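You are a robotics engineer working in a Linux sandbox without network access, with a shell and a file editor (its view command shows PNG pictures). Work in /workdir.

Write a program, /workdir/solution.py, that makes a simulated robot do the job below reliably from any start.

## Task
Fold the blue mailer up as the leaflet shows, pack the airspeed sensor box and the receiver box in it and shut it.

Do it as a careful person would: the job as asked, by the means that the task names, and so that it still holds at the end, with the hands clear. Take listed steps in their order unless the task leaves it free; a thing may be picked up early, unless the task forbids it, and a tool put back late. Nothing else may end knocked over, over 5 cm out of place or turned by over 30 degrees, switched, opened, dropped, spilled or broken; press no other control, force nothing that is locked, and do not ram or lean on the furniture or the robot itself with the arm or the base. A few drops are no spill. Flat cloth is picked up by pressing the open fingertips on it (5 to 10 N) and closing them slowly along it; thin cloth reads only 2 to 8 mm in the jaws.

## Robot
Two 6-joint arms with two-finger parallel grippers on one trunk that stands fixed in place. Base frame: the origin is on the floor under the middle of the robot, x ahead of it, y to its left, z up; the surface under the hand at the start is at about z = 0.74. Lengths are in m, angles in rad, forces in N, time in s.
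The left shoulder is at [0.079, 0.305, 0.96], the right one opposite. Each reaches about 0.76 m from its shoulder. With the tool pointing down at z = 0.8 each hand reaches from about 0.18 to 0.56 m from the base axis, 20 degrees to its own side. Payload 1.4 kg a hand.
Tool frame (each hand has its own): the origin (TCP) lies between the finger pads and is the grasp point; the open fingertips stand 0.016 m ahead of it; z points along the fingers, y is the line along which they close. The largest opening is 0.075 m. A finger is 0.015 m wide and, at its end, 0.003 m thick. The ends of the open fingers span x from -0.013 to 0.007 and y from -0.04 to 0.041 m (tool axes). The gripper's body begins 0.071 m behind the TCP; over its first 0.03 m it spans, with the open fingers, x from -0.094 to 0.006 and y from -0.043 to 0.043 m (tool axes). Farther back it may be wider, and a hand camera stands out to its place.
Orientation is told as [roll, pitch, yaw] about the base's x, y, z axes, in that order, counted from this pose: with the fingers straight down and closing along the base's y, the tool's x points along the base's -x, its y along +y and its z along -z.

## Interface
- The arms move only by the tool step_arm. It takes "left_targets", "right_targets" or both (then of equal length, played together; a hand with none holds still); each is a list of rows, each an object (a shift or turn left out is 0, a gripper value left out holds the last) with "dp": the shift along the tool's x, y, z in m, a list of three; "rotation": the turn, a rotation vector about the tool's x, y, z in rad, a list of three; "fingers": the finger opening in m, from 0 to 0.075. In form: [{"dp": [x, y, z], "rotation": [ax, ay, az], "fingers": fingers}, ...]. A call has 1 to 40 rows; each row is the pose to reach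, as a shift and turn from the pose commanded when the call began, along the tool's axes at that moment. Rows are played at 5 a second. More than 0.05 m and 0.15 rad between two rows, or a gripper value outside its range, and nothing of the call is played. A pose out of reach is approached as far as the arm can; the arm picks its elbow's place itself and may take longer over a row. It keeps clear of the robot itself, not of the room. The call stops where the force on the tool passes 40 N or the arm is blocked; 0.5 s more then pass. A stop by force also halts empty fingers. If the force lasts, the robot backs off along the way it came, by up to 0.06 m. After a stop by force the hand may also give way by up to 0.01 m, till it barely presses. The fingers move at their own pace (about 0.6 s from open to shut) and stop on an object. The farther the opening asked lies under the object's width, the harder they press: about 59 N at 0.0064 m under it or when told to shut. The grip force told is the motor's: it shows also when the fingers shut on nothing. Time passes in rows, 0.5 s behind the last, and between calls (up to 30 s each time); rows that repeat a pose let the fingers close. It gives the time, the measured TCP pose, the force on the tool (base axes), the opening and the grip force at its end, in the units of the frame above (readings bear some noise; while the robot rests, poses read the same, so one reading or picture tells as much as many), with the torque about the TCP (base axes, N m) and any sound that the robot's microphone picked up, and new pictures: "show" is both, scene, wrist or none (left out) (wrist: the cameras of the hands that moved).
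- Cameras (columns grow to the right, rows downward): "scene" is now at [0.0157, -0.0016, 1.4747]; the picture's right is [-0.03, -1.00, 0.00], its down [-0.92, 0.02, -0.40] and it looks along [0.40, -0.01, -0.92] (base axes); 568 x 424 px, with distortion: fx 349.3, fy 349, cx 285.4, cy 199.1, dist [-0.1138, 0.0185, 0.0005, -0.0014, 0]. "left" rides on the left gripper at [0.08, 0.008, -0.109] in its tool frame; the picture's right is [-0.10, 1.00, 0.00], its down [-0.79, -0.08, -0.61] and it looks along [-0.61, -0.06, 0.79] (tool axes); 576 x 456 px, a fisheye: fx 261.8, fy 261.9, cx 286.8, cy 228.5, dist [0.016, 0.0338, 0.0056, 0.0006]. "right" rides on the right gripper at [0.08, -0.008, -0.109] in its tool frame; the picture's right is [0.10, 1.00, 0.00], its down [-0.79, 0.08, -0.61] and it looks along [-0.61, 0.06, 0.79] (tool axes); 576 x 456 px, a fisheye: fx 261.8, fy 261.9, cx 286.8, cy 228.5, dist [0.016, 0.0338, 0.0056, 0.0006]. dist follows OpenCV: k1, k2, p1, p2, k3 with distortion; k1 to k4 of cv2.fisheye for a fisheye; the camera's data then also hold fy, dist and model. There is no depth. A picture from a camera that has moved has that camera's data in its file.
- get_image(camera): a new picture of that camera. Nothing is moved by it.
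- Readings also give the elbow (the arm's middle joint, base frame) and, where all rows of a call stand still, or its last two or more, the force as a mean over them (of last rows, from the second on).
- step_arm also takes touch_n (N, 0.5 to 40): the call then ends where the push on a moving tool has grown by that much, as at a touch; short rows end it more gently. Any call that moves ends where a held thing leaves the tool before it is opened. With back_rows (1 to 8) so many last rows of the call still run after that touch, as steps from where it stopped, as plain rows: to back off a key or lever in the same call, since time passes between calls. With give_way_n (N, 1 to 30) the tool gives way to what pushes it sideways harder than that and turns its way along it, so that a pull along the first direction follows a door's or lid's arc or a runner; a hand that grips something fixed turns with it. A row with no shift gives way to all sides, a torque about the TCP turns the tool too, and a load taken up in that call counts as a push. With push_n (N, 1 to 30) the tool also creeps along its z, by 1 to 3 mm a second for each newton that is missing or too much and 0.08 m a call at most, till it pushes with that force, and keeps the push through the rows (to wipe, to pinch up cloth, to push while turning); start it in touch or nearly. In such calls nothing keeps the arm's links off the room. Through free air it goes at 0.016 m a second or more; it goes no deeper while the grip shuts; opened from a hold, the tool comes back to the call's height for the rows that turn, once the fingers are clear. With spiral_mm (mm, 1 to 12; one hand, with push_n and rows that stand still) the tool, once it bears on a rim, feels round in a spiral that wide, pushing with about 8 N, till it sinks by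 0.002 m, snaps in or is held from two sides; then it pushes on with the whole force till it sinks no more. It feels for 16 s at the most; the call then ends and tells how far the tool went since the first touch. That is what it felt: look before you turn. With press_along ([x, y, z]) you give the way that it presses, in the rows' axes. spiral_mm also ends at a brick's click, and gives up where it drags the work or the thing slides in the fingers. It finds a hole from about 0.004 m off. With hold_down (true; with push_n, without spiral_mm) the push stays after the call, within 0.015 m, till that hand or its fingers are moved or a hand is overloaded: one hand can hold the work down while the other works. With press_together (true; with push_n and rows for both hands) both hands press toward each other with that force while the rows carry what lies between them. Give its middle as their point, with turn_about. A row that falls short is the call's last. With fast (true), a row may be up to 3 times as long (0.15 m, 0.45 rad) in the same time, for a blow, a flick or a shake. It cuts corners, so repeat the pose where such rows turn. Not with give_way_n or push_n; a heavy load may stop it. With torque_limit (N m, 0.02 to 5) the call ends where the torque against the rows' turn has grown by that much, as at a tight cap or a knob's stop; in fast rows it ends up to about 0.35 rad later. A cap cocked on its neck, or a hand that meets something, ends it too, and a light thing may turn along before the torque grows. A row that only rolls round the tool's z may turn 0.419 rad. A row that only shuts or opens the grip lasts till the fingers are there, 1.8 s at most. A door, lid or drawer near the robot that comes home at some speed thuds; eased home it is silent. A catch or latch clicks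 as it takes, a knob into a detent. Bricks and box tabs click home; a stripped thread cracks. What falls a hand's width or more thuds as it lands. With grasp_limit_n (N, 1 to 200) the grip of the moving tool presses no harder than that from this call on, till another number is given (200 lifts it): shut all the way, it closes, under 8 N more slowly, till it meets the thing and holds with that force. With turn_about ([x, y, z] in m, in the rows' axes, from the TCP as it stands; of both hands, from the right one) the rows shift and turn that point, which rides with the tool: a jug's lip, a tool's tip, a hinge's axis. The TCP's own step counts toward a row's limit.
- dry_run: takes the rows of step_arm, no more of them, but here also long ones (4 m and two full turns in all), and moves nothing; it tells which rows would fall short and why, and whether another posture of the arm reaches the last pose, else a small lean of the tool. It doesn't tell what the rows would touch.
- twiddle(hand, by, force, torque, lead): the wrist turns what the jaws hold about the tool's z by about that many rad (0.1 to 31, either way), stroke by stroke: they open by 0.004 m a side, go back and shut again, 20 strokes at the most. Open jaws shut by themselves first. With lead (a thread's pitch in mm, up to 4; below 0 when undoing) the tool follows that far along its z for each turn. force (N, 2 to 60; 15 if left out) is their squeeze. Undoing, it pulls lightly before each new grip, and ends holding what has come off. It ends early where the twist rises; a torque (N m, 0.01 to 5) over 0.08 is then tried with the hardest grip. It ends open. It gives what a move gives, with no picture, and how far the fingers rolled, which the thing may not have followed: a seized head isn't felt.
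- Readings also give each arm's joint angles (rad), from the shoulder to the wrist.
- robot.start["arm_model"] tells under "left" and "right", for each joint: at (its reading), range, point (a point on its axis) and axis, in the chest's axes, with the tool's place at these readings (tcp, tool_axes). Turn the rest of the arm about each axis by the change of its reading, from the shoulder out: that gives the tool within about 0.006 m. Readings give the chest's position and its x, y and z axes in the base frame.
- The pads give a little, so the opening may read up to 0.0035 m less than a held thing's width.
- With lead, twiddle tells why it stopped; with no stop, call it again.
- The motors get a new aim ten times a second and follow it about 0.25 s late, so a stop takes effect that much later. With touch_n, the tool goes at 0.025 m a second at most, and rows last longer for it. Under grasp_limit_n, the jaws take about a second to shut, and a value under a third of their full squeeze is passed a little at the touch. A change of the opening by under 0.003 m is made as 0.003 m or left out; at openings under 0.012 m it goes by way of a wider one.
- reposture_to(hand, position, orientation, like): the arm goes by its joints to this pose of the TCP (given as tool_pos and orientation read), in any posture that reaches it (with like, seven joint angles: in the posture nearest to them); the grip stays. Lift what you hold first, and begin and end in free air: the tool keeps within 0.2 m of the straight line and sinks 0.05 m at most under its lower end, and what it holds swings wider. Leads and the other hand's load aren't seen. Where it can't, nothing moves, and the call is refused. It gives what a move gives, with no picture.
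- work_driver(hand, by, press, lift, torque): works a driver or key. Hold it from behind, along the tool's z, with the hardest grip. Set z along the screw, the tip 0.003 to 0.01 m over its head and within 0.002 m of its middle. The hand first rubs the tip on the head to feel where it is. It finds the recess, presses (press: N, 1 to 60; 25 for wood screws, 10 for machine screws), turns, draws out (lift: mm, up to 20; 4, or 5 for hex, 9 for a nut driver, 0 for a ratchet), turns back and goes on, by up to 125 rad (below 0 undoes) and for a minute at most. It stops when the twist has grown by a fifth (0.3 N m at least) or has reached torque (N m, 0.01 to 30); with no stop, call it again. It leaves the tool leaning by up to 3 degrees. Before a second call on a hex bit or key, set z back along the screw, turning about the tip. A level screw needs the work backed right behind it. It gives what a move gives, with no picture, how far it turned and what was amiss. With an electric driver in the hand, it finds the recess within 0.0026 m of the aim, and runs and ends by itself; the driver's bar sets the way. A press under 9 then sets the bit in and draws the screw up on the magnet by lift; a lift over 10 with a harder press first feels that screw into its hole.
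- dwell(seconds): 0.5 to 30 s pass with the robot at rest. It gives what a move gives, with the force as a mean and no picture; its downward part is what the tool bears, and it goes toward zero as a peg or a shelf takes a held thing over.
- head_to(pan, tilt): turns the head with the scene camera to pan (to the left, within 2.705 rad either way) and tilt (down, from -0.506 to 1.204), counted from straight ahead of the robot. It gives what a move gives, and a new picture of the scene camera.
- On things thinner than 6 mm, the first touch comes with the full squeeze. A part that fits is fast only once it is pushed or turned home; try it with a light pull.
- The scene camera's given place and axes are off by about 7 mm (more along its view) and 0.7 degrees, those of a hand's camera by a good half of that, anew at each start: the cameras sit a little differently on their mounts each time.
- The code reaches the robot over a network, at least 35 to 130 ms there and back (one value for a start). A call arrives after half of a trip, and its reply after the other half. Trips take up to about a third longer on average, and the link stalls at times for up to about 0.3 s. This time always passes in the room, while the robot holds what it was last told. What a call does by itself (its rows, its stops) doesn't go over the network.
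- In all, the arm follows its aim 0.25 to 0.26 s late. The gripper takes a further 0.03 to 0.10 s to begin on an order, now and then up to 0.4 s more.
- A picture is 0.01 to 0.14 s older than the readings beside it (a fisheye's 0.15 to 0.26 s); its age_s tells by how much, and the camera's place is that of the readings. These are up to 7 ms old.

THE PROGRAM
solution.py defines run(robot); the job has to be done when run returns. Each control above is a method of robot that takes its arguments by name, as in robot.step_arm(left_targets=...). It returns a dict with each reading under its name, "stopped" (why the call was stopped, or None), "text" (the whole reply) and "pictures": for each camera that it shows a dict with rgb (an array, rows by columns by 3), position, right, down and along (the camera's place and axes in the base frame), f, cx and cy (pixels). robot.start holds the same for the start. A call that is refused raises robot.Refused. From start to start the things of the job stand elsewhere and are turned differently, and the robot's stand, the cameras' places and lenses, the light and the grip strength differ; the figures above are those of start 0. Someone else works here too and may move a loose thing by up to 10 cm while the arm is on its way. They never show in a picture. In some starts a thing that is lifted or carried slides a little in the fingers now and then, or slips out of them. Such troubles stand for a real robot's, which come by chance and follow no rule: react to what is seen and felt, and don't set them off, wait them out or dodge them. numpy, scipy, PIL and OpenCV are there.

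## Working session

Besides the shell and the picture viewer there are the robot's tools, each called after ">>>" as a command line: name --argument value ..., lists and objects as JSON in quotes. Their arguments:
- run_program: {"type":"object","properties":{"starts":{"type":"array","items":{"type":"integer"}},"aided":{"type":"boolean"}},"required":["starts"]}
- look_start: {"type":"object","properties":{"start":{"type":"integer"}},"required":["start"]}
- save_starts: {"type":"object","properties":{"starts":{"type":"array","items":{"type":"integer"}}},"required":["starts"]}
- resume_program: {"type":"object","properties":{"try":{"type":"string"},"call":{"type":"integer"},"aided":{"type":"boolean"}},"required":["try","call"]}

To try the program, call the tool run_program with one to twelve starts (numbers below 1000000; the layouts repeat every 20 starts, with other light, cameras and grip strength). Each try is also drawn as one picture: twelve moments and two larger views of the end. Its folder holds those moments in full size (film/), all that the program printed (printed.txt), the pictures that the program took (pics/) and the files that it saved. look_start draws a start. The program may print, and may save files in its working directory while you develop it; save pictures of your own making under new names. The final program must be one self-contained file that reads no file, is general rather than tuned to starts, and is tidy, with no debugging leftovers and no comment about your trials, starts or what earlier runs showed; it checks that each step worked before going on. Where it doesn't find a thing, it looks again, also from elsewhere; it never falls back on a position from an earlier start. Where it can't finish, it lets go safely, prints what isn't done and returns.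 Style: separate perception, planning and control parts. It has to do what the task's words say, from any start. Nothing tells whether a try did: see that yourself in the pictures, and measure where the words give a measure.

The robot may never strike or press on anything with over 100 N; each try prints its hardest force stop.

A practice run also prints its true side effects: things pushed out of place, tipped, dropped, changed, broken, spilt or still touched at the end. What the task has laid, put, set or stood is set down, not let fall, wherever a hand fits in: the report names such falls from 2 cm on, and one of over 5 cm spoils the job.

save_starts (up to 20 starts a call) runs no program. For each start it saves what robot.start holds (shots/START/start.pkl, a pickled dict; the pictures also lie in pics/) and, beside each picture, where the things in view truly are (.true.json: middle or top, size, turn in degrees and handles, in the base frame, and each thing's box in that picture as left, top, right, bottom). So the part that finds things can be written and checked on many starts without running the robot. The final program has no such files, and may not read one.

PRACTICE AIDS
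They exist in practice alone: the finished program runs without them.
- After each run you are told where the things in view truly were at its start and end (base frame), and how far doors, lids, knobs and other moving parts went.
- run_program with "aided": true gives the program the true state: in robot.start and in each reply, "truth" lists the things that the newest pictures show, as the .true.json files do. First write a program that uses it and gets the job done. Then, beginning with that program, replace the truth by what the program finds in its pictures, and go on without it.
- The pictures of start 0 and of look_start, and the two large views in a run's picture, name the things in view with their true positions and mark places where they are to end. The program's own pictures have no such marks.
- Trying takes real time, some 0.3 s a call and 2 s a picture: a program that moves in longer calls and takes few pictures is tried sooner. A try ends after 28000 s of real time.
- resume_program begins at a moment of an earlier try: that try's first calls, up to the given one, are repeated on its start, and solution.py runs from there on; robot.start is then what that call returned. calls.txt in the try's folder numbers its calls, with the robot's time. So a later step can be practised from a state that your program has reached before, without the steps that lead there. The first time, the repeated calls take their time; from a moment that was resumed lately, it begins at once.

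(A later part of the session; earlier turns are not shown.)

```bash
cd /workdir && cat src/p5_plans.py
```

```text
# ----------------------------------------------------------------------------------------
# Planning: the use of the table
# ----------------------------------------------------------------------------------------

GRASP_PITCH, GRASP_HEIGHT = 27.0, 5.0
WORK_X, WING_YAW, GRIP_X = 409.0, 5.0, 188.0


def choose_places(clear):
    """Where the blank is to lie while its wing is picked up, and where it is to be folded."""
    x, y = TABLE.cells[:, 0, 0], TABLE.cells[0, :, 1]
    lane = y[largest_patch(clear[(x > 340) & (x < 470)].mean(0, keepdims=True) > 0.75)[0]]
    middle = min(lane.max() - 320, max(lane.min() + 290, 0))
    depth = x[clear[:, np.abs(y - middle - 20) < 90].mean(1) > 0.8]
    ahead = min(max(depth.min() + 40, 268), depth.max() - 296)
    return vec(np.clip(ahead, 250, 290), middle, WING_YAW), vec(WORK_X, middle, 0)


def drag_zone(start, goal):
    """The cells that the flat blank passes over."""
    return TABLE.cover([face for t in np.linspace(-0.05, 1.15, 13)
                        for face in Mailer(start + t * (goal - start)).faces()], 10)


def flat_zone(place):
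    """The cells that the flat blank and the hand at its wing need."""
    return TABLE.cover([apply(flat_frame(*place), block(*bounds, 0, 0))
                        for bounds in ((-130, 298, -152, 152), (140, 250, 0, 215), (-70, 70, -238, 238))])


def work_zone(place):
    """The cells that the mailer and the hands low beside it need while it is folded."""
    return TABLE.cover([apply(flat_frame(*place), block(*bounds, 0, 0))
                        for bounds in ((-150, 90, -238, 238), (-70, 60, -310, 310))])


def grasp(hand, place, height):
    """The aim, in the table frame, that takes a box across its long sides."""
    yaw = (-SIGN[hand] * place[2] + 88) % 180 - 88
    return aim(-9, 0, height, 0, 0, GRASP_PITCH).moved(flat_frame(*place[:2], -SIGN[hand] * yaw))


def grasped_place(jaws):
    """The place of the box that is held at such an aim."""
    along = -jaws.attitude[:2, 0] / norm(jaws.attitude[:2, 0])
    return np.r_[jaws.point[:2] + 9 * along, np.degrees(np.arctan2(along[1], along[0]))]


def choose_hand(arms, place, lean=12):
    """The nearer of the hands that can take a box there, or None."""
    hands = HANDS if place[1] > 0 else HANDS[::-1]
    return next((hand for hand in hands if arms[hand].reaches(grasp(hand, place, 3), lean)), None)


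def choose_spot(arms, item, clear, zone):
    """The nearest place on the clear table and out of the zone that a box can be set down at."""
    hand, spots = choose_hand(arms, item.place), []
    for yaw in (0, -90 * SIGN.get(hand, 0)):
        def fitting(cells, margins):
            size = np.int32((item.size[:2] + margins) / TABLE.STEP) | 1
            return cv2.erode(cells.astype(np.uint8), np.ones(size[::-1] if yaw else size, np.uint8)) > 0

        spots += [(norm(cell - item.place[:2]) + abs(yaw) / 3, *cell, yaw)
                  for cell in TABLE.cells[fitting(clear, (24, 36)) & fitting(~zone, (6, 6))]]
    for _, *spot in sorted(spots)[::5]:
        if hand and spot[0] > 230 and arms[hand].reaches(grasp(hand, spot, 3)):
            return np.array(spot)
    return None


# ----------------------------------------------------------------------------------------
# Planning: motions of the left hand in the mailer frame
# ----------------------------------------------------------------------------------------

SURVEY = [aim(*pose, opening=75) for pose in (
    (330, 170, 220, 0, 10, 15), (400, 190, 200, 45, 0, 25), (430, 150, 160, 90, 0, 25),
    (350, 115, 110, 90, -20, 30), (380, 130, 90, 20, 30, 10), (430, 140, 100, 10, 55, 10),
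    (370, 130, 80, -15, 55, 10), (390, 110, 100, 0, 0, 27), (430, 220, 130, 0, 15, 0),
    (300, 230, 170, 20, 20, 25))]
LOOKOUT = aim(-70, 165, 140, 45, 10, 25, opening=75)
SIDE_LOOKOUT = aim(52, 190, 142, 0, 45, -2, opening=75)
BESIDE_EARS = aim(0, 190, 100, 20, 42, 10)
OTHER_LOOKOUTS = [aim(*pose, opening=75) for pose in (
    (-75, 110, 165, 15, 0, 15), (-20, 270, 170, 20, 10, 15), (70, 280, 150, 0, 10, 20), (-60, 250, 190, 60, 10, 25))]

# Where one hand presses the mailer down while the other works.
HOLD_LID = aim(170, 50, CARD, 90, -12, 25).pushing(0, 0, -18)
HOLD_FLAT_FLOOR = aim(0, 50, CARD, 90, -8, 33).pushing(0, 0, -14)
HOLD_FRONT_WALL = aim(-84, 45, CARD, 90, -14, 25).pushing(0, 0, -14)
HOLD_SIDE_FLAP = aim(0, 185, CARD, 0, 15, 0).pushing(0, 0, -14)
HOLD_FLOOR_BACK = aim(18, 36, CARD, 90, -10, 34).pushing(0, 0, -24)
HOLD_FLOOR = aim(5, 42, CARD, 90, -10, 22).pushing(0, 0, -22)
HOLD_FLOOR_FRONT = aim(-10, 35, CARD, 90, -8, 12).pushing(0, 0, -20)
HOLD_FRONT_EDGE = replace(aim(-WALL_X, 45, WALL_HEIGHT + CARD / 2, 0, 52, 16), at=vec(-2, 0, FINGER_END)).pushing(2, 0, -13)


def crease_force(angle, length, lever):
    """The push on a panel that holds its crease at that angle."""
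    return 0.75 * length * np.radians(min(angle, 11 + 0.445 * (angle - 11))) / lever


def on_panel(name, angles, point, push, lean, at, opening=0.0):
    """An aim at a point of the flat blank, folded by the angles, pushing the way that its panel folds."""
    placed = panel_frames(angles)[name]
    return Aim(apply(placed, point), attitude(*lean), opening, push * placed[:3, 2], vec(*at))


def dragging(start, goal, flat):
    """Aims in the table frame that press a fingertip on the mailer and take it from place to place."""
    count = 1 + int(max(abs(goal - start) / [25, 25, 10]))
    spot = (95, 75, CARD) if flat else (0, 180, CARD)
    points = [apply(flat_frame(*place), spot) for place in np.linspace(start, goal, count + 1)]
    way = (points[-1] - points[-2]) / (norm(points[-1] - points[-2]) + 0.5)
    points.append(points[-1] + (8 + 0.08 * norm(points[-1] - points[0])) * way)
    return [Aim(point, attitude(0, 12, np.interp(point[0], [320, 560], [0, 25])), force=4.8 * way - 6 * Z)
            for point in points]


@dataclass
class Pry:
    """Lifts a flat flap by its cut edge: the outer finger pushes it towards its crease and up."""
    x: float
    edge: float
    length: float
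    top: float
    push: float
    opening: float
    last_roll: float

    def at(self, out, height, inward=0, up=0):
        roll = np.interp(-out, [4, 30], [5, self.last_roll])
        return Aim(vec(self.x, self.edge + out, height), attitude(0, roll, 0), self.opening,
                   vec(0, -inward, up), vec(0, self.opening / 2, FINGER_END))

    def hover(self):
        return self.at(12, 30)

    def touch(self):
        return [self.at(*values) for values in (
            (12, 12), (9, 4), (8, 0, 0, -2), (8, 0, 0, -3), (0, 0, 4, -3), (0, 0, 6, -4),
            (0, 0, self.push, -4), (0, 0, self.push, -4))]

    def lift(self, out, height):
        """From where the finger has met the edge."""
        path = []
        for angle in np.linspace(0, self.top, 2 + int(np.radians(self.top) * self.length / 9))[1:]:
            cos, sin = cos_sin(angle)
            end = out + self.length * (cos - 1), height + self.length * sin
            path.append(self.at(*end, self.push * cos, 1.7 - 0.6 * self.push * sin))
        return path + [self.at(end[0] + 4, end[1]), self.at(16, end[1]), self.at(16, end[1] + 25)]


PRY_WING = Pry(x=186, edge=WING_END, length=54, top=38, push=8, opening=75, last_roll=5)
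PRY_SIDE = Pry(x=-6, edge=INNER_END, length=62, top=62, push=10, opening=50, last_roll=24)


def on_wing(back, wing, y=109, z=CARD / 2, yaw=14, opening=0.0, finger=0.0, lid=0.0):
    """The jaws about the lid's wing; `finger` is the tool's y that is placed."""
    jaws = replace(aim(GRIP_X, y, z, yaw, 90, 0, opening), at=vec(0, finger, FINGER_END))
    return jaws.moved(panel_frames({"back": back, "lid": lid, "left wing": wing})["left wing"])


def scooping_wing(y, z, down=0):
    return replace(on_wing(0, 43, yaw=0, opening=24, finger=12), point=vec(GRIP_X, y, z)).pushing(0, 0, -down)


def carrying_wing(grip, back, wing, push=1.0, down=0.0):
    """The back wall is turned by way of the lid and its wing, pinched at x = grip.

    What a push downward does to the wall is taken off the push sideways.
    """
    cos, sin = cos_sin(back)
    force = push * crease_force(back, 180, WALL_HEIGHT)
    top = on_panel("back", {"back": back}, (LID_X, 100, CARD / 2), force, (), Z)
    if down:
        top = top.pushing(-max(force + down * cos, 0) / sin, 0, -down)
    tool = frame(origin=(grip - GRIP_X) * vec(cos, 0, sin)) @ on_wing(back, wing).tool
    return replace(top, attitude=tool[:3, :3], at=apply(inv(tool), top.point))


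def tilting(grip, front, back, wing):
    """The same with the front wall held on the table, so that the floor rises about it."""
    return carrying_wing(grip, back, wing, 0).moved(inv(panel_frames({"front": front})["front"]))


def at_front_edge(front, depth, gap=0):
    """Shut fingers against the front wall's edge, their end some depth under it."""
    force = 0 if gap else crease_force(front, 180, 63)
    edge = on_panel("front", {"front": front}, (-WALL_X - WALL_HEIGHT, 27, 0), force, (90, -22, 34), (3, 0, FINGER_END))
    return replace(edge, point=edge.point - (gap + 1, 0, depth), force=edge.force + (0 if gap else X))


def on_front_wall(front, push=1.0, pitch=46):
    return on_panel("front", {"front": front}, (-WALL_X - 52, 26, -2), push * crease_force(front, 180, 52),
                    (90, -22, pitch), (3, 0, FINGER_END))


def astride_front_wall(front):
    """The jaws about the front wall, from above."""
    return on_panel("front", {"front": front}, (-WALL_X - 42, 20, CARD / 2), 0, (90, front - 90, 22), FINGER_END * Z)


def sweeping_side(angle, way):
    """The side of the fingertip that meets a panel that is swept over, by the panel's angle."""
    return -2.5 + way * np.interp(angle, [50, 120], [5.5, -5.5]), 0, FINGER_END


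def on_ear(wall, wall_angle, ear, yaw, height, push=1.0, gap=0, roll=62):
    way = 1 if wall == "back" else -1
    return on_panel(f"left {wall} ear", {wall: wall_angle, f"left {wall} ear": ear},
                    (way * (WALL_X + height), EAR_Y + 41, -gap), push * crease_force(ear, 57, 41),
                    (yaw, roll, 5), sweeping_side(ear, way))


def folding_ear(wall, wall_angle):
    """Aims beside the flat ear, then round to well past square, and back out.

    The finger pushes low and rises as it goes, so that the wall does not tip and ground the ear.
    """
    yaws = (-3, -3, -5, -8, -15, -24, -28, -30) if wall == "back" else (-5, -5, -5, -5, -5, -5, -5, -3)
    fold = [on_ear(wall, np.interp(ear, [90, 150], [wall_angle, 72]), ear, yaw, height, 1, 0 if ear else 20, roll)
            for ear, yaw, height, roll in zip((0, 15, 40, 65, 90, 112, 133, 157 if wall == "back" else 153), yaws,
                                              (11, 11, 13, 14, 15, 14, 13, 13), (48, 50, 55, 60, 62, 62, 62, 62))]
    yaw = -25 if wall == "back" else -8
    leave = [on_ear(wall, 74, 122, yaw, 10, roll=60), on_ear(wall, 74, 100, yaw, 8, 0.5, roll=58),
             aim(0, 125, 18, yaw, 58, 5), aim(0, 175, 30, -5, 50, 5)]
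    return [fold[0].shifted(0, 40, 12), fold[0].shifted(0, 20, 2)] + fold, leave


def straightening(wall):
    """Aims that push a leaning wall past upright, from its end."""
    way, yaw = (1, 4) if wall == "back" else (-1, -8)
    before, pushed, after = (
        on_panel(wall, {wall: angle}, (way * (WALL_X + 34), 82, -gap), push, (yaw, 66, 5), sweeping_side(0, way))
        for angle, gap, push in ((69, 12, 0), (97, 0, 1), (80, 8, 0)))
    return [before.shifted(0, 60, 20), before, pushed, after, after.shifted(0, 60, 20)]


SIDE_X = -20.0


def side_angles(outer, top, inner):
    return {"left outer": outer, "left top": top, "left inner": inner}


def scooping_side(y, z, down=0):
    return Aim(vec(0, y, z), attitude(0, 52, 15), 0, -down * Z, vec(3, 2, FINGER_END))


def under_side(outer, top, inner):
    """The inner finger lifts the side flap by the back of its inner wall, opening as it goes."""
    x, roll, pitch, opening = (np.interp(outer, (20, 42, 64, 84), values) for values in (
        (0, 0.37 * SIDE_X, 0.73 * SIDE_X, SIDE_X), (52, 56, 58, 58), (15, 20, 22, 22), (0, 0, 30, 70)))
    return on_panel("left inner", side_angles(outer, top, inner), (x, INNER_Y + 42, -1),
                    0.7, (0, roll, pitch), (2, -opening / 2 - 1, FINGER_END), opening)


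def round_side(outer, top, inner, height):
    """The inner finger rolls the inner wall over while the outer one backs the outer wall."""
    angles = side_angles(outer, top, inner)
    finger = on_panel("left inner", angles, (SIDE_X, INNER_Y + 42, -0.5), 0, (), Z)
    _, out, up = on_panel("left outer", angles, (0, SIDE_Y + height, 0), 0, (), Z).point - finger.point
    opening = np.hypot(out, up)
    return Aim(finger.point, attitude(0, np.degrees(np.arctan2(-up, out)), 19), opening,
               vec(0, -1, -1 - (inner > 80)), vec(2, -opening / 2, FINGER_END))


def raising_side(outer):
    return [under_side(*angles) for angles in ((42, 8, 20), (64, 9, 22), (84, 10, 24)) if angles[0] > outer]


def rolling_side(bend):
    return [round_side(87, top, inner, height) for top, inner, height in (
        (16, 48, 44), (18, 72, 40), (18, 95, 36), (20, 115, 32), (22, 128, 30)) if top + inner > bend]


def astride_side(z, opening, y=90, down=0):
    return Aim(vec(SIDE_X, y, z), attitude(0, 0, 16), opening, -down * Z, vec(2, 0, FINGER_END))


def over_side(z, down=0):
    return Aim(vec(SIDE_X, 88, z), attitude(0, 0, 14), 0, -down * Z, vec(2, 0, FINGER_END))


def behind_wing(wing, push=1.0, gap=0, roll=65):
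    """The fingertip behind the standing lid's wing; pushed back, the lid leans as far as it can."""
    yaw = np.interp(wing, (20, 45, 70, 92, 115, 135, 152), (0, -2, -7, -15, -24, -30, -34))
    lever, lid = np.interp(wing, (20, 70), (42, 35)), np.interp(wing, (80, 115), (-1, -5))
    return on_panel("left wing", {"back": 88.5, "lid": lid, "left wing": wing}, (184, WING_Y + lever, -gap),
                    push * max(crease_force(wing, 100, lever), 1.2), (yaw, roll, 5), sweeping_side(wing, 1))


def folding_wing(wing):
    """Aims to the back of the wing, over the side wall that it rubs on, round to well past square, and back out."""
    start = behind_wing(wing, 0, gap=16, roll=55)
    rub, fold = ([behind_wing(angle) for angle in angles if angle > wing + 5]
                 for angles in ((20, 34, 46, 58, 70, 80), (92, 115, 135, 152, 167)))
    leave = [behind_wing(*values) for values in ((135, 0.5), (105, 0.2), (80, 0))]
    return [aim(10, 170, 140, 10, 55, 5), start.shifted(0, 28, 15), start], rub, fold, leave + [aim(-10, 150, 130, 0, 60, 5)]


def beside_mailer(x):
    return aim(min(x, 130), 250, 95, 0, 0, GRASP_PITCH)


def packing():
    """Aims that bring a box to the front wall, over it and between the wings, and the one that sets it down."""
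    jaws = aim(-7, 27, CARD + GRASP_HEIGHT + 2, 0, -7, GRASP_PITCH)
    return jaws.shifted(-65, 150, 88), [jaws.shifted(-65, 0, 88), jaws.shifted(0, 0, 88)], jaws


def on_tuck(tuck, lid, opening=0.0, down=0):
    """The jaws about the tuck flap, from above its corner."""
    placed = panel_frames({"back": 89, "lid": lid, "tuck": tuck})["tuck"]
    return Aim(apply(placed, (TUCK_X + 42, 48, CARD / 2)), placed[:3, :3] @ turn(90 * Y) @ attitude(90, 0, 52),
               opening, -down * Z, (FINGER_END - 8) * Z)


def astride_lid(lid, tuck, lever, down, roll=None, opening=None, gap=0):
    """The near fingertip on the tuck flap; the far one as far from their crease on the lid, unless told."""
    frames = panel_frames({"back": 89, "lid": lid, "tuck": tuck})
    near = apply(frames["tuck"], (TUCK_X + lever, 10, -gap))
    ahead, _, up = apply(frames["lid"], (TUCK_X - lever, 10, -gap)) - near
    if roll is None:
        roll, opening = np.degrees(np.arctan2(-up, ahead)), np.hypot(ahead, up) - 2
    return Aim(near, attitude(90, roll, 32), opening, -down * Z, vec(2, -opening / 2, FINGER_END))


def on_lid(lid, roll, opening, down=0, gap=0):
    """The far fingertip on the lid."""
    point = apply(panel_frames({"back": 89, "lid": lid})["lid"], (TUCK_X - 43, 10, -gap))
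    return Aim(point, attitude(90, roll, 32), opening, -down * Z, vec(2, opening / 2, FINGER_END))


def shutting(first_lid, first_tuck):
    """Aims to the tuck flap; that bend it till it lies on the wings and take the fold between the fingers;
    that lead it in behind the front wall; and that press the lid home.

    The lid is let lean forward as the flap is bent, lest the finger slide towards the crease.
    """
    start = astride_lid(first_lid, first_tuck, 48, 0, -6 - first_lid / 2, 66, gap=10)
    bend = [astride_lid(max(lid, first_lid + lid / 4), tuck, 48, down, roll, 66).pushing(ahead, 0, -down)
            for lid, tuck, ahead, down, roll in ((9, 55, 0.3, 0.7, -3), (15, 75, 0.8, 1.8, 0), (20, 97, 1.3, 2.2, 2), (22, 116, 2, 2.5, 6))
            if tuck > first_tuck]
    lead = [astride_lid(lid, 116, lever, down) for lid, lever, down in (
        (max(24, first_lid + 6), 48, 2), (45, 45, 1.5), (57, 43, 1.5), (66, 42, 1.5)) if lid > first_lid + 5]
    press = [on_lid(*values) for values in (
        (68, -25, 46, 2), (71, -10, 52, 2), (79, 5, 52, 2), (88, 10, 40, 3), (90, 10, 40, 6))]
    return [aim(-50, 90, 245, 90, -20, 35, 66), start.shifted(-10, 10, 20), start], bend + lead[:1], lead[1:], press
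```

```bash
cd /workdir && cat src/p6_job.py
```

```text
# ----------------------------------------------------------------------------------------
# The job: moves that the steps are made of
# ----------------------------------------------------------------------------------------

def named(hand, **angles):
    """Angles or ranges by crease, with the side panels taken on that hand's side."""
    return {name if name in PANELS else f"{hand} {name.replace('_', ' ')}": value for name, value in angles.items()}


class Bench:
    """Keeps track of the mailer and the boxes, and moves the hands among them."""

    def __init__(self, robot):
        self.arms = Arms(robot)
        self.items = [Item("airspeed sensor box", "white", vec(76, 48, 19)), Item("receiver box", "yellow", vec(64, 42, 18))]
        self.mailer = self.clear = None
        self.holder = None      # the hand that presses the mailer down, while one does
        self.grip = None        # where the wing is pinched, while it is
        self.doubts = {}        # creases that may have moved since the last look, and their ranges

    # Moving

    def placed(self, hand, aims):
        return [each.for_hand(hand).moved(self.mailer.pose) for each in aims]

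    def move(self, hand, *aims, **options):
        """Plays aims that were planned in the mailer frame."""
        self.arms.play({hand: self.placed(hand, aims)}, **options)

    def lift(self, hand, height):
        here = self.arms[hand].aim
        self.arms.play({hand: [here.shifted(0, 0, 0), here.shifted(0, 0, height)]}, stride=25, rest=0)

    def withdraw(self, *hands, lookout=LOOKOUT):
        """From free air to the places that the mailer is looked at from."""
        x, y, yaw = self.mailer.place
        stand = flat_frame(np.clip(x, 390, 450), np.clip(y, -130, 130), np.clip(yaw, -10, 10))
        self.arms.play({hand: [lookout.for_hand(hand).moved(stand)] for hand in hands}, rest=3)
        for hand in hands:
            if self.arms[hand].adrift:
                self.arms.resync(hand)

    def back_off(self, hand):
        """Lets go and draws the fingers out of wherever they are."""
        arm = self.arms[hand]
        self.grip = None
        if arm.opening - arm.aim.opening > 30:
            with suppress(Trouble):
                self.arms.play({hand: arm.aim.shifted(0, 0, GRASP_HEIGHT + CARD - arm.aim.point[2]).landing()}, stride=15)
        if arm.opening < 70:
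            with suppress(Trouble):
                here = arm.aim.shifted(*arm.miss).opened(min(arm.opening + 20, 75) if arm.opening > 1 else 0)
                self.arms.play({hand: [here]}, rest=4, grasp_limit_n=200)
        if arm.aim.point[2] < 135 or arm.opening < 70:
            for _ in range(2):
                with suppress(Trouble):
                    self.arms.play({hand: [arm.aim.backed(45)]}, stride=20, rest=0)
            with suppress(Trouble):
                self.lift(hand, max(110 - arm.aim.point[2], 0))

    def hold(self, hand, press):
        """Presses the mailer down with one hand."""
        over = press.shifted(0, 0, 60 if self.mailer["front"] < 20 else 100)
        if self.wings_in():
            self.move(hand, over.shifted(-45, 0, 10), rest=0)
        self.hover(hand, over)
        self.holder = hand
        self.move(hand, press.shifted(0, 0, 25), rest=0)
        self.move(hand, *replace(press, point=press.point + 2 * Z).landing(), rest=2)
        if abs(self.arms[hand].miss[2]) > 10:
            raise Trouble("the finger that holds the mailer has not come down in its place")

    def let_go(self, height=105):
        hand, self.holder = self.holder, None
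        self.lift(hand, height)
        if self.wings_in():
            self.arms.play({hand: [self.arms[hand].aim.shifted(-45, 0, 5)]}, rest=0)

    def is_flat(self):
        return self.mailer["back"] < 15

    def wings_in(self):
        return self.mailer["left wing"] + self.mailer["right wing"] > 60

    # Looking

    def views(self, hands=HANDS):
        return [View(self.arms, hand, self.arms.picture(hand)) for hand in hands]

    def expect(self, hand, **changes):
        """Notes where creases should now stand: the likeliest angle, the least and the most."""
        changes = named(hand, **changes)
        self.mailer = self.mailer.folded({name: angles[0] for name, angles in changes.items()})
        self.doubts.update({name: angles[1:] for name, angles in changes.items()})

    def look(self, views):
        """Updates the mailer and returns how far it is from where it was."""
        before, lift = self.mailer.place, 0.2 if self.grip is None else 2
        found, share = follow_mailer(views, self.mailer, self.doubts, lift)
        if share < 0.35:
            found, share = search_mailer(views, self.mailer, self.doubts, lift)
        if share < 0.3:
            raise Trouble("the mailer is not to be made out")
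        shift = norm((found.place - before) * [1, 1, 2])
        if len(views) == 1 and shift < 6:
            found = replace(found, place=(found.place + before) / 2)
        self.mailer, self.doubts = found, {}
        return shift

    def glance(self, hand, most=30):
        """Makes sure with one camera that the mailer is about where it was."""
        shift = self.look(self.views([hand]))
        if shift > most:
            raise Trouble("the mailer has moved")
        return shift

    def hover(self, hand, *aims):
        """Brings a hand over its work, following the mailer if that has shifted a little."""
        for _ in range(3):
            self.move(hand, *aims, rest=3)
            if self.glance(hand) < 8:
                return
            aims = aims[-1:]
        raise Trouble("the mailer does not keep its place")

    def look_round(self):
        """Views from the lookouts and from elsewhere."""
        views = []
        for lookout in OTHER_LOOKOUTS + [LOOKOUT]:
            self.withdraw(*HANDS, lookout=lookout)
            views += self.views()
        return views

    def take_stock(self):
        """Brings both hands clear and finds out how things stand."""
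        if self.holder:
            self.withdraw(OTHER[self.holder])
            self.let_go()
        views = []
        if not self.is_flat():
            self.withdraw(*HANDS)
            with suppress(Trouble):
                self.withdraw(*HANDS, lookout=SIDE_LOOKOUT)
                views = self.views()
        self.withdraw(*HANDS)
        views += self.views()
        try:
            self.look(views)
        except Trouble:
            self.look(self.look_round())
        lost = [item for item in self.items if not item.packed and (item.place is None or has_left(views, item))]
        if lost:
            views = self.look_round()
        for item in lost:
            if not self.sight_packed(item, views):
                with suppress(Trouble):
                    item.place = find_item(views, item, self.clear, self.mailer)

    # The boxes

    def sight(self, item, hand):
        """Finds a box that is near a hand and returns how far it is from where it was thought to be."""
        before, item.place = item.place, None
        item.place = find_item(self.views([hand]), item, TABLE.around(before, 130) & self.clear)
        return norm(item.place[:2] - before[:2])

    def sight_packed(self, item, views):
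        item.place = find_packed(views, item, self.mailer)
        item.packed = item.place is not None
        return item.packed

    def pick(self, item):
        """Takes a box and returns the hand that holds it."""
        hand = choose_hand(self.arms, item.place)
        if not hand:
            raise Trouble(f"the {item} is out of reach")
        arm = self.arms[hand]
        if not self.is_flat():
            self.move(hand, beside_mailer(item.place[0] - self.mailer.place[0]).opened(75), rest=0)
        self.arms.play({hand: [grasp(hand, item.place, 75).opened(75)]}, rest=3)
        if self.sight(item, hand) > 25:
            raise Trouble(f"the {item} has moved")
        jaws = grasp(hand, item.place, GRASP_HEIGHT).opened(item.size[1] + 20)
        self.arms.play({hand: [jaws.shifted(0, 0, 30), *jaws.landing()]}, rest=2)
        if arm.miss[2] > 7 or self.sight(item, hand) > 10:
            raise Trouble(f"the {item} is not between the fingers")
        self.arms.play({hand: [jaws.opened(0)]}, rest=4, grasp_limit_n=10)
        self.check_grip(hand, item)
        return hand

    def check_grip(self, hand, item):
        if abs(self.arms[hand].opening - item.size[1]) > 6:
            item.place = None
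            raise Trouble(f"the {item} is not in the jaws")

    def carry(self, hand, item, way):
        """Takes the held box straight up and along a way."""
        here = self.arms[hand].aim
        item.place = None
        self.arms.play({hand: [here.shifted(0, 0, way[0].point[2] - here.point[2]), *way]}, stride=22, rest=3, holding=True)
        self.check_grip(hand, item)

    def set_down(self, hand, item, jaws, clearance):
        """Lowers the held box till it rests, and lets go of it."""
        arm, (*above, jaws) = self.arms[hand], jaws.pushing(0, 0, -1).landing()
        self.arms.play({hand: above[:2]}, stride=20, rest=3, holding=True)
        if arm.miss[2] < 5:
            self.arms.play({hand: [*above[2:], jaws]}, stride=20, rest=2, holding=True)
        self.check_grip(hand, item)
        self.arms.play({hand: [arm.aim.shifted(0, 0, arm.miss[2]).opened(item.size[1] + clearance)]}, rest=2, grasp_limit_n=200)
        self.lift(hand, 100)
        item.place = grasped_place(jaws)


# ----------------------------------------------------------------------------------------
# The job: its steps and their order
# ----------------------------------------------------------------------------------------

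MOST_TRIES = 4


class Job(Bench):
    """Does whatever the state of the mailer and the boxes calls for next."""

    def __init__(self, robot):
        super().__init__(robot)
        self.flat_place = self.work_place = None
        self.latched = []       # the sides whose tabs have clicked home
        self.strained = set()   # the walls that have been pulled askew by their ears
        self.tries = Counter()

    # Getting ready

    def survey(self):
        """Finds everything on the table and calibrates the arms on the flat blank."""
        views = []
        for pose in SURVEY:
            self.arms.play({hand: [pose.for_hand(hand)] for hand in HANDS}, rest=3)
            views += self.views()
        for hand in HANDS:
            fit_mount([view for view in views if view.arm is self.arms[hand]])
        blank, share = find_blank(views)
        for arm in self.arms.arm.values():
            if share < 0.7:
                arm.calibrate(0 * arm.errors)
            arm.restate()
        if share < 0.7:
            raise Trouble("the blank is not to be made out")
        for item in self.items:
            item.place = find_item(views, item)
        self.mailer, self.clear = blank, find_clear_table(views, blank, self.items)
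        self.flat_place, self.work_place = choose_places(self.clear)
        self.feel_table()

    def press_blank(self, goal):
        """Sets a fingertip of each hand on the flat blank and returns their ways to a place."""
        paths = {hand: [each.for_hand(hand) for each in dragging(self.mailer.place * flip, goal * flip, self.is_flat())]
                 for hand, flip in zip(HANDS, (vec(1, 1, 1), vec(1, -1, -1)))}
        self.arms.play({hand: [path[0].shifted(0, 0, 50)] for hand, path in paths.items()}, rest=0)
        self.arms.play({hand: path[0].pushing(0, 0, -6).landing() for hand, path in paths.items()}, rest=2)
        return paths

    def feel_table(self):
        """Takes the fingertips' height from a touch."""
        paths = self.press_blank(self.mailer.place)
        for arm in self.arms.arm.values():
            arm.sag += np.clip(arm.miss[2] - 1.2, -5, 5)
            arm.calibrate(arm.errors)
            arm.restate()
        self.arms.play({hand: [path[0].shifted(0, 0, 70)] for hand, path in paths.items()}, rest=0)

    def set_aside(self, item):
        spot = self.better_spot(item)
        hand = self.pick(item)
        jaws = grasp(hand, spot, GRASP_HEIGHT)
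        self.carry(hand, item, [jaws.shifted(0, 0, 24)])
        self.set_down(hand, item, jaws, 20)
        self.leave_box(hand)

    def leave_box(self, hand):
        if not self.is_flat():
            self.move(hand, beside_mailer(-20).opened(75), rest=0)

    def drag_mailer(self):
        goal = self.right_place()
        self.arms.play({hand: path + [path[-1], path[-1].pushing(0, 0, -3), path[-1].shifted(0, 0, 10), path[-1].shifted(0, 0, 70)]
                        for hand, path in self.press_blank(goal).items()}, rest=0)
        self.mailer = replace(self.mailer, place=self.mailer.place + 0.85 * (goal - self.mailer.place))

    def shift_mailer(self):
        """Slides the mailer back to its place by its front wall."""
        jaws = astride_front_wall(self.mailer["front"])
        hand = HANDS[int(self.mailer.place[1] < 4 * self.mailer.place[2])]
        self.withdraw(OTHER[hand], lookout=OTHER_LOOKOUTS[-1])
        self.hover(hand, jaws.backed(75).shifted(-20, 40, 0).opened(45), jaws.backed(60).opened(45))
        self.move(hand, jaws.opened(45), stride=20)
        self.move(hand, jaws, rest=4)
        self.mailer = replace(self.mailer, place=self.work_place)
        self.move(hand, jaws.pushing(0, 0, -0.5), stride=12, rest=3, holding=True)
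        self.move(hand, jaws.opened(30), rest=3)
        self.move(hand, jaws.opened(30).backed(70), rest=0)

    # The back and front walls

    def pry(self, hand, pry):
        self.hover(hand, pry.hover().shifted(0, 0, 40), pry.hover())
        self.move(hand, *pry.touch(), rest=0)
        _, out, height = self.arms[hand].miss @ self.mailer.pose[:3, :3] * [1, SIGN[hand], 1]
        self.move(hand, *pry.lift(out, height), rest=3)

    def pry_wing(self):
        self.hold("right", HOLD_LID)
        self.pry("left", PRY_WING)
        self.expect("left", wing=(11, -3, 35))

    def take_wing(self):
        """Pinches the lid's left wing."""
        back, lid, wing = (self.mailer[name] for name in ("back", "lid", "left wing"))
        if back < 15:
            self.hover("left", scooping_wing(147, 50))
            self.move("left", *scooping_wing(144, 1, 0.5).landing(), rest=0)
            self.move("left", scooping_wing(119, 1, 0.5), stride=10)
            self.move("left", on_wing(0, 42, 119, -1, 4, 24, 12), on_wing(0, 42, 109, -1, 14, 24, 12), stride=8)
            self.move("left", on_wing(0, 42, z=7, opening=14), on_wing(0, 42), stride=4, rest=4)
        else:
            jaws = on_wing(back, wing, opening=45, lid=lid)
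            self.move("left", aim(20, 220, 130, 0, 40, 0, 45), jaws.backed(65), jaws, stride=20)
            self.move("left", jaws.opened(0), rest=4)
        if not 1.2 < self.arms["left"].opening < 4:
            raise Trouble("the wing is not in the jaws")
        self.grip = GRIP_X + self.arms["left"].miss @ self.mailer.pose[:3, 0] + 3
< truncated lines 334-358 >
...eft", tilting(grip, 17, 58, 14), tilting(grip, 0, 64, 15).shifted(4, 0, -3), holding=True)
        self.expect("left", front=(34, 0, 50), back=(58, 45, 80), lid=(6, -5, 20))

    def fold_back_wall(self):
        self.raise_back_wall()
        if self.mailer["front"] < 20:
            self.tilt_floor()
        self.withdraw("right")
        self.glance("right", most=45)
        grip = self.grip
        self.hold("right", HOLD_SIDE_FLAP)
        path = ((70, 14, 0), (82, 12, 2), (95, 7, 5), (108, 2, 5), (120, -3, 5), (132, -5, 5))
        ways = [self.mailer.pose[:3, :3] @ turn(-back * Y) @ Z for back, _, _ in path]
        self.arms.track("left", self.placed("left", [carrying_wing(grip, back, wing, 1, down) for back, wing, down in path]),
                        3, [np.outer(way, way) for way in ways], holding=True)
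        self.move("left", carrying_wing(grip, 143, -5, 1, 10), holding=True)
        self.arms.wait(30)
        last = carrying_wing(grip, 88, -3, 0)
        self.move("left", carrying_wing(grip, 122, -5, 0.5), carrying_wing(grip, 104, -5, 0.2), last, holding=True)
        self.move("left", last.opened(50), rest=3)
        self.grip = None
        self.move("left", last.opened(50).backed(45), aim(20, 200, 130, 0, 40, 0, 50), rest=0)
        self.expect("left", back=(84, 30, 95), lid=(0, -10, 45), wing=(2, -10, 25), front=(self.mailer["front"], 0, 90))

    def fold_front_wall(self, hand="right"):
        self.hold(OTHER[hand], HOLD_FLOOR_BACK)
        self.glance(hand, most=12)
        front = self.mailer["front"]
        start = at_front_edge(front, 18, gap=12)
        self.move(hand, aim(-110, 100, 100, 90, -10, 15), start.shifted(0, 0, 40), start)
        self.arms.track(hand, self.placed(hand, [
            at_front_edge(front, 18), *(at_front_edge(angle, depth) for angle, depth in ((50, 15), (68, 12)) if angle > front + 5),
            on_front_wall(80, pitch=40), *map(on_front_wall, (92, 104, 116, 128, 138)), on_front_wall(142, 2.5)]), 4)
        self.arms.wait(30)
        self.move(hand, on_front_wall(120, 0.4), on_front_wall(95, 0.2), on_front_wall(70, 0))
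        self.lift(hand, 60)
        self.expect(hand, front=(84, 0, 95), back=(self.mailer["back"], 55, 95))

    # The sides

    def fold_ears(self, hand):
        self.hold(OTHER[hand], HOLD_FLOOR)
        self.glance(hand, most=12)
        self.move(hand, BESIDE_EARS, rest=0)
        for wall in self.open_ears(hand):
            fold, leave = folding_ear(wall, self.mailer[wall])
            self.move(hand, *fold[:3], rest=2)
            self.move(hand, *fold[3:6], stride=12, rest=0)
            self.move(hand, *fold[6:], stride=12)
            self.arms.wait(25)
            self.move(hand, *leave, stride=20)
            self.expect(hand, **{wall: (75, 50, 95), wall + "_ear": (96, -10, 120)})
            self.strained.add(wall)
        self.move(hand, BESIDE_EARS, rest=0)

    def straighten_walls(self, hand):
        self.hold(OTHER[hand], HOLD_FLOOR)
        self.glance(hand, most=12)
        self.move(hand, BESIDE_EARS, rest=0)
        for wall in self.leaning_walls():
            self.move(hand, *straightening(wall), stride=20)
            self.expect(hand, **{wall: (84, 50, 95)})
            self.strained.discard(wall)
        self.move(hand, BESIDE_EARS, rest=0)

    def fold_side(self, hand):
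        """Raises a side's outer wall, rolls its inner wall over the ears and presses its tabs home."""
        self.hold(OTHER[hand], HOLD_FLOOR)
        self.glance(hand, most=12)
        for _ in range(3):
            if self.mailer[hand + " outer"] < 15 and self.bend(hand) < 8:
                self.pry(hand, PRY_SIDE)
                self.expect(hand, inner=(15, -3, 45), top=(2, 0, 6))
                self.glance(hand)
        self.arms.play({self.holder: [self.arms[self.holder].aim.pushing(0, 0, -13)]}, rest=0)
        stands = self.mailer[hand + " outer"] > 84
        if not stands:
            self.roll_side(hand)
        if self.latch_side(hand) or stands:
            self.latched.append(hand)
            self.mailer = self.mailer.folded(named(hand, top=80, inner=99, back_ear=90, front_ear=90))
            self.expect(hand, outer=(90, 40, 95))
        else:
            self.expect(hand, outer=(48, -3, 95), top=(50, 0, 85), inner=(64, -3, 110))
        if len(self.latched) < 2:
            self.expect(hand, front=(88, 60, 95), back=(88, 60, 95))
        else:
            self.mailer = self.mailer.folded(dict(front=89.5, back=89.5))

    def roll_side(self, hand):
        outer, bend = self.mailer[hand + " outer"], self.bend(hand)
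        if outer < 15:
            self.move(hand, scooping_side(240, 45), scooping_side(238, 8))
            self.move(hand, scooping_side(234, 1, 2), scooping_side(214, 1, 2), scooping_side(207, 10), under_side(20, 6, 18), stride=12)
            self.move(hand, *raising_side(20), stride=20)
        elif bend < 70:
            start = under_side(outer, 8, bend - 8)
            self.move(hand, start.shifted(0, 45, 30), start.shifted(0, 30, -5), start, *raising_side(outer), stride=20)
        else:
            start = round_side(outer, 18, bend - 18, 38)
            wide = start.shifted(0, 0, 10).opened(min(start.opening + 22, 75))
            self.move(hand, wide.backed(70), wide, start, round_side((outer + 87) / 2, 18, bend - 18, 38), stride=20)
        for step in rolling_side(bend - 15):
            self.move(hand, step, stride=20, rest=0)
        self.move(hand, astride_side(30, 26, 83, 3), astride_side(17, 28, 82, 3), stride=10, rest=2)

    def latch_side(self, hand):
        """Squeezes a rolled side and pushes it down; tells whether its tabs clicked."""
        arm, clicks = self.arms[hand], self.arms.clicks
        self.arms.play({self.holder: [self.arms[self.holder].aim.shifted(0, 0, 7)]})
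        if arm.aim.point[2] > 63:
            self.move(hand, astride_side(95, 40, 84), astride_side(17, 40, 84), stride=20)
        for pinch in (30, 200, 200):
            self.move(hand, astride_side(17, 0, 88), rest=9, grasp_limit_n=pinch)
            if arm.opening < 10.5:
                break
            self.move(hand, astride_side(14, 24, 84, 2), rest=3)
        for pinch in (5, 8, 5):
            self.move(hand, astride_side(17, 14), astride_side(36, 14), stride=8, rest=2, grasp_limit_n=200)
            self.move(hand, astride_side(36, 0), rest=6)
            self.move(hand, astride_side(36, 0), rest=3, grasp_limit_n=pinch)
            for down in range(2 * pinch - 2, 2 * pinch + 14, 3):
                self.move(hand, astride_side(36, 0, down=down), rest=2)
                if self.arms.clicks > clicks or arm.miss[2] < -18:
                    break
            self.move(hand, astride_side(36 + arm.miss[2], 0), rest=1)
            if self.arms.clicks > clicks:
                break
        if self.arms.clicks == clicks:
            self.move(self.holder, *HOLD_FLOOR.landing()[-2:])
        self.move(hand, astride_side(arm.aim.point[2], 30), rest=3, grasp_limit_n=200)
        self.move(hand, astride_side(95, 30))
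        return self.arms.clicks > clicks

    # Packing and shutting

    def fold_wing(self, hand):
        self.hold(OTHER[hand], HOLD_FLOOR_FRONT)
        self.glance(hand, most=12)
        near, rub, fold, leave = folding_wing(self.mailer[hand + " wing"])
        self.move(hand, *near)
        self.arms.track(hand, self.placed(hand, rub), 4, np.outer(X, X))
        self.move(hand, *fold)
        self.arms.wait(15)
        self.move(hand, *leave, rest=0)
        self.expect(hand, wing=(98, -5, 125), lid=(-2, -20, 20))

    def pack(self, item):
        if item.place is None:
            raise Trouble(f"the {item} is not to be seen")
        passage, (entry, over, jaws) = beside_mailer(item.place[0] - self.mailer.place[0]), packing()
        side = hand = self.pick(item)
        for other in self.items:
            if other.packed:
                side = HANDS[int(apply(inv(self.mailer.pose), [*other.place[:2], 0])[1] > 0)]
        self.carry(hand, item, self.placed(hand, [passage, entry]))
        self.glance(hand, most=60)
        self.carry(hand, item, self.placed(side, over))
        self.set_down(hand, item, *self.placed(side, [jaws]), 7)
        self.sight_packed(item, self.views([hand]))
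        self.arms.play({hand: [self.arms[hand].aim.shifted(-70, 0, 15)]}, rest=0)

    def fold_tuck(self):
        hand, tuck = HANDS[int(self.mailer.place[1] < 0)], self.mailer["tuck"]
        jaws = on_tuck(tuck, self.mailer["lid"], 40)
        self.move(hand, aim(0, 170, 260, 90, 0, 45, 40), jaws.backed(60), jaws)
        self.move(hand, jaws.opened(0), rest=4)
        self.move(hand, *(on_tuck(angle, lid, down=4) for angle, lid in ((20, 2), (45, 5), (65, 8), (82, 9)) if angle > tuck))
        self.arms.wait(10)
        self.move(hand, on_tuck(50, 4, down=1))
        self.move(hand, on_tuck(50, 4, 40), rest=3)
        self.move(hand, on_tuck(50, 4, 40).backed(70), rest=0)
        self.expect(hand, tuck=(40, -5, 80), lid=(0, -15, 20))

    def shut_lid(self):
        hand = HANDS[int(self.mailer.place[1] < 0)]
        self.hold(OTHER[hand], HOLD_FRONT_EDGE)
        near, bend, lead, press = shutting(self.mailer["lid"], self.mailer["tuck"])
        self.move(hand, *near)
        self.move(hand, *bend, stride=12, rest=0, grasp_limit_n=8)
        self.holder = None
        self.move(OTHER[hand], HOLD_FRONT_EDGE.shifted(0, 0, 5), HOLD_FRONT_EDGE.shifted(-15, 60, 25), stride=40, rest=0)
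        self.move(hand, *lead, *press, rest=3)
        self.move(hand, on_lid(90, 10, 40), on_lid(90, 10, 40, gap=60), rest=0, grasp_limit_n=200)
        self.expect(hand, lid=(91, -8, 95), tuck=(88, 20, 110))

    # How things stand

    def right_place(self):
        """Where the next step needs the mailer."""
        if self.mailer["back"] >= 62:
            return self.work_place
        return self.flat_place if self.is_flat() else self.flat_place + [35, 0, 0]

    def is_in_place(self):
        return (abs(self.mailer.place - self.right_place()) < ((9, 15, 4) if self.is_flat() else (14, 25, 7))).all()

    def better_spot(self, item):
        """Where to set a box that is in the way of the next steps; None if it is not, or if there is no room."""
        needed = wanted = work_zone(self.work_place)
        if self.is_flat():
            needed = wanted = wanted | flat_zone(self.flat_place)
            if not self.is_in_place():
                needed = drag_zone(self.mailer.place, self.flat_place)
        if item.place is None or len(self.latched) == 2 or not (TABLE.cover([item.corners(item.place, margin=-5)]) & needed).any():
            return None
        others = [other.corners(other.place) for other in self.items if other is not item and other.place is not None]
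        clear = self.clear & ~TABLE.cover([*others, *self.mailer.faces()], 4)
        spot = choose_spot(self.arms, item, clear, needed | wanted)
        return choose_spot(self.arms, item, clear, needed) if spot is None else spot

    def open_ears(self, hand):
        flat_side = self.mailer[hand + " outer"] < 15
        return [wall for wall in ("back", "front") if flat_side and self.mailer[f"{hand} {wall} ear"] < 80]

    def leaning_walls(self):
        return [wall for wall in ("back", "front") if wall in self.strained or self.mailer[wall] < 80]

    def bend(self, hand):
        """How far a side's inner wall is turned against its outer wall."""
        return self.mailer[hand + " top"] + self.mailer[hand + " inner"]

    def open_steps(self):
        """The steps that are still needed, in their order, each with its arguments."""
        if self.mailer is None:
            yield self.survey,
            return
        mailer = self.mailer
        self.latched = [hand for hand in self.latched if mailer[hand + " outer"] > 80]
        for item in self.items:
            if self.tries[self.title(self.set_aside, item)] < MOST_TRIES and self.better_spot(item) is not None:
                yield self.set_aside, item
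        if not self.is_in_place() and mailer["lid"] < 60:
            yield self.drag_mailer if mailer["front"] < 62 else self.shift_mailer,
        if self.is_flat() and mailer["left wing"] < 7:
            yield self.pry_wing,
        if mailer["back"] < 62 or mailer["front"] < 20:
            yield self.fold_back_wall,
        if mailer["front"] < 62:
            yield self.fold_front_wall,
        for hand in HANDS[::-1]:
            if self.open_ears(hand):
                yield self.fold_ears, hand
        flat_sides = [hand for hand in HANDS if mailer[hand + " outer"] < 15]
        if self.leaning_walls() and flat_sides and self.tries[self.title(self.straighten_walls, flat_sides[0])] < 2:
            yield self.straighten_walls, flat_sides[0]
        for hand in HANDS:
            if hand not in self.latched:
                yield self.fold_side, hand
        for hand in HANDS:
            if mailer[hand + " wing"] < 87 and not any(item.packed for item in self.items):
                yield self.fold_wing, hand
        for item in self.items:
            if not item.packed:
                yield self.pack, item
        if mailer["tuck"] < 30:
            yield self.fold_tuck,
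        if mailer["lid"] < 84:
            yield self.shut_lid,

    @staticmethod
    def title(step, *arguments):
        return " ".join([step.__name__.replace("_", " "), *(f"({each})" for each in arguments)])

    def attempt(self, step, *arguments):
        """Does a step, gets clear if it goes wrong, and looks at what came of it."""
        title = self.title(step, *arguments)
        self.tries[title] += 1
        if self.tries[title] > (2 * MOST_TRIES if step in (self.drag_mailer, self.shift_mailer) else MOST_TRIES):
            raise Trouble(f"{title} does not succeed")
        try:
            step(*arguments)
        except Trouble as trouble:
            print(f"{title}: {trouble}")
            for hand in HANDS:
                if hand != self.holder:
                    self.back_off(hand)
            self.doubt_all()
        if self.mailer is not None:
            self.take_stock()

    def doubt_all(self):
        """Any crease that is not locked may have moved."""
        if len(self.latched) < 2:
            self.doubts.update(front=(-3, 95), back=(-3, 95))
        self.doubts.update(lid=(-20, 95), tuck=(-5, 110))
        for hand in HANDS:
            self.doubts.update(named(hand, wing=(-8, 120)))
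            if hand not in self.latched and self.mailer and self.mailer["front"] > 60:
                self.doubts.update(named(hand, back_ear=(-10, 120), front_ear=(-10, 120),
                                         outer=(-3, 95), top=(0, 85), inner=(-3, 110)))


def run(robot):
    job = Job(robot)
    try:
        while step := next(job.open_steps(), None):
            job.attempt(*step)
    except Trouble as trouble:
        for hand in HANDS:
            job.back_off(hand)
        print(f"Gave up: {trouble}.")
```

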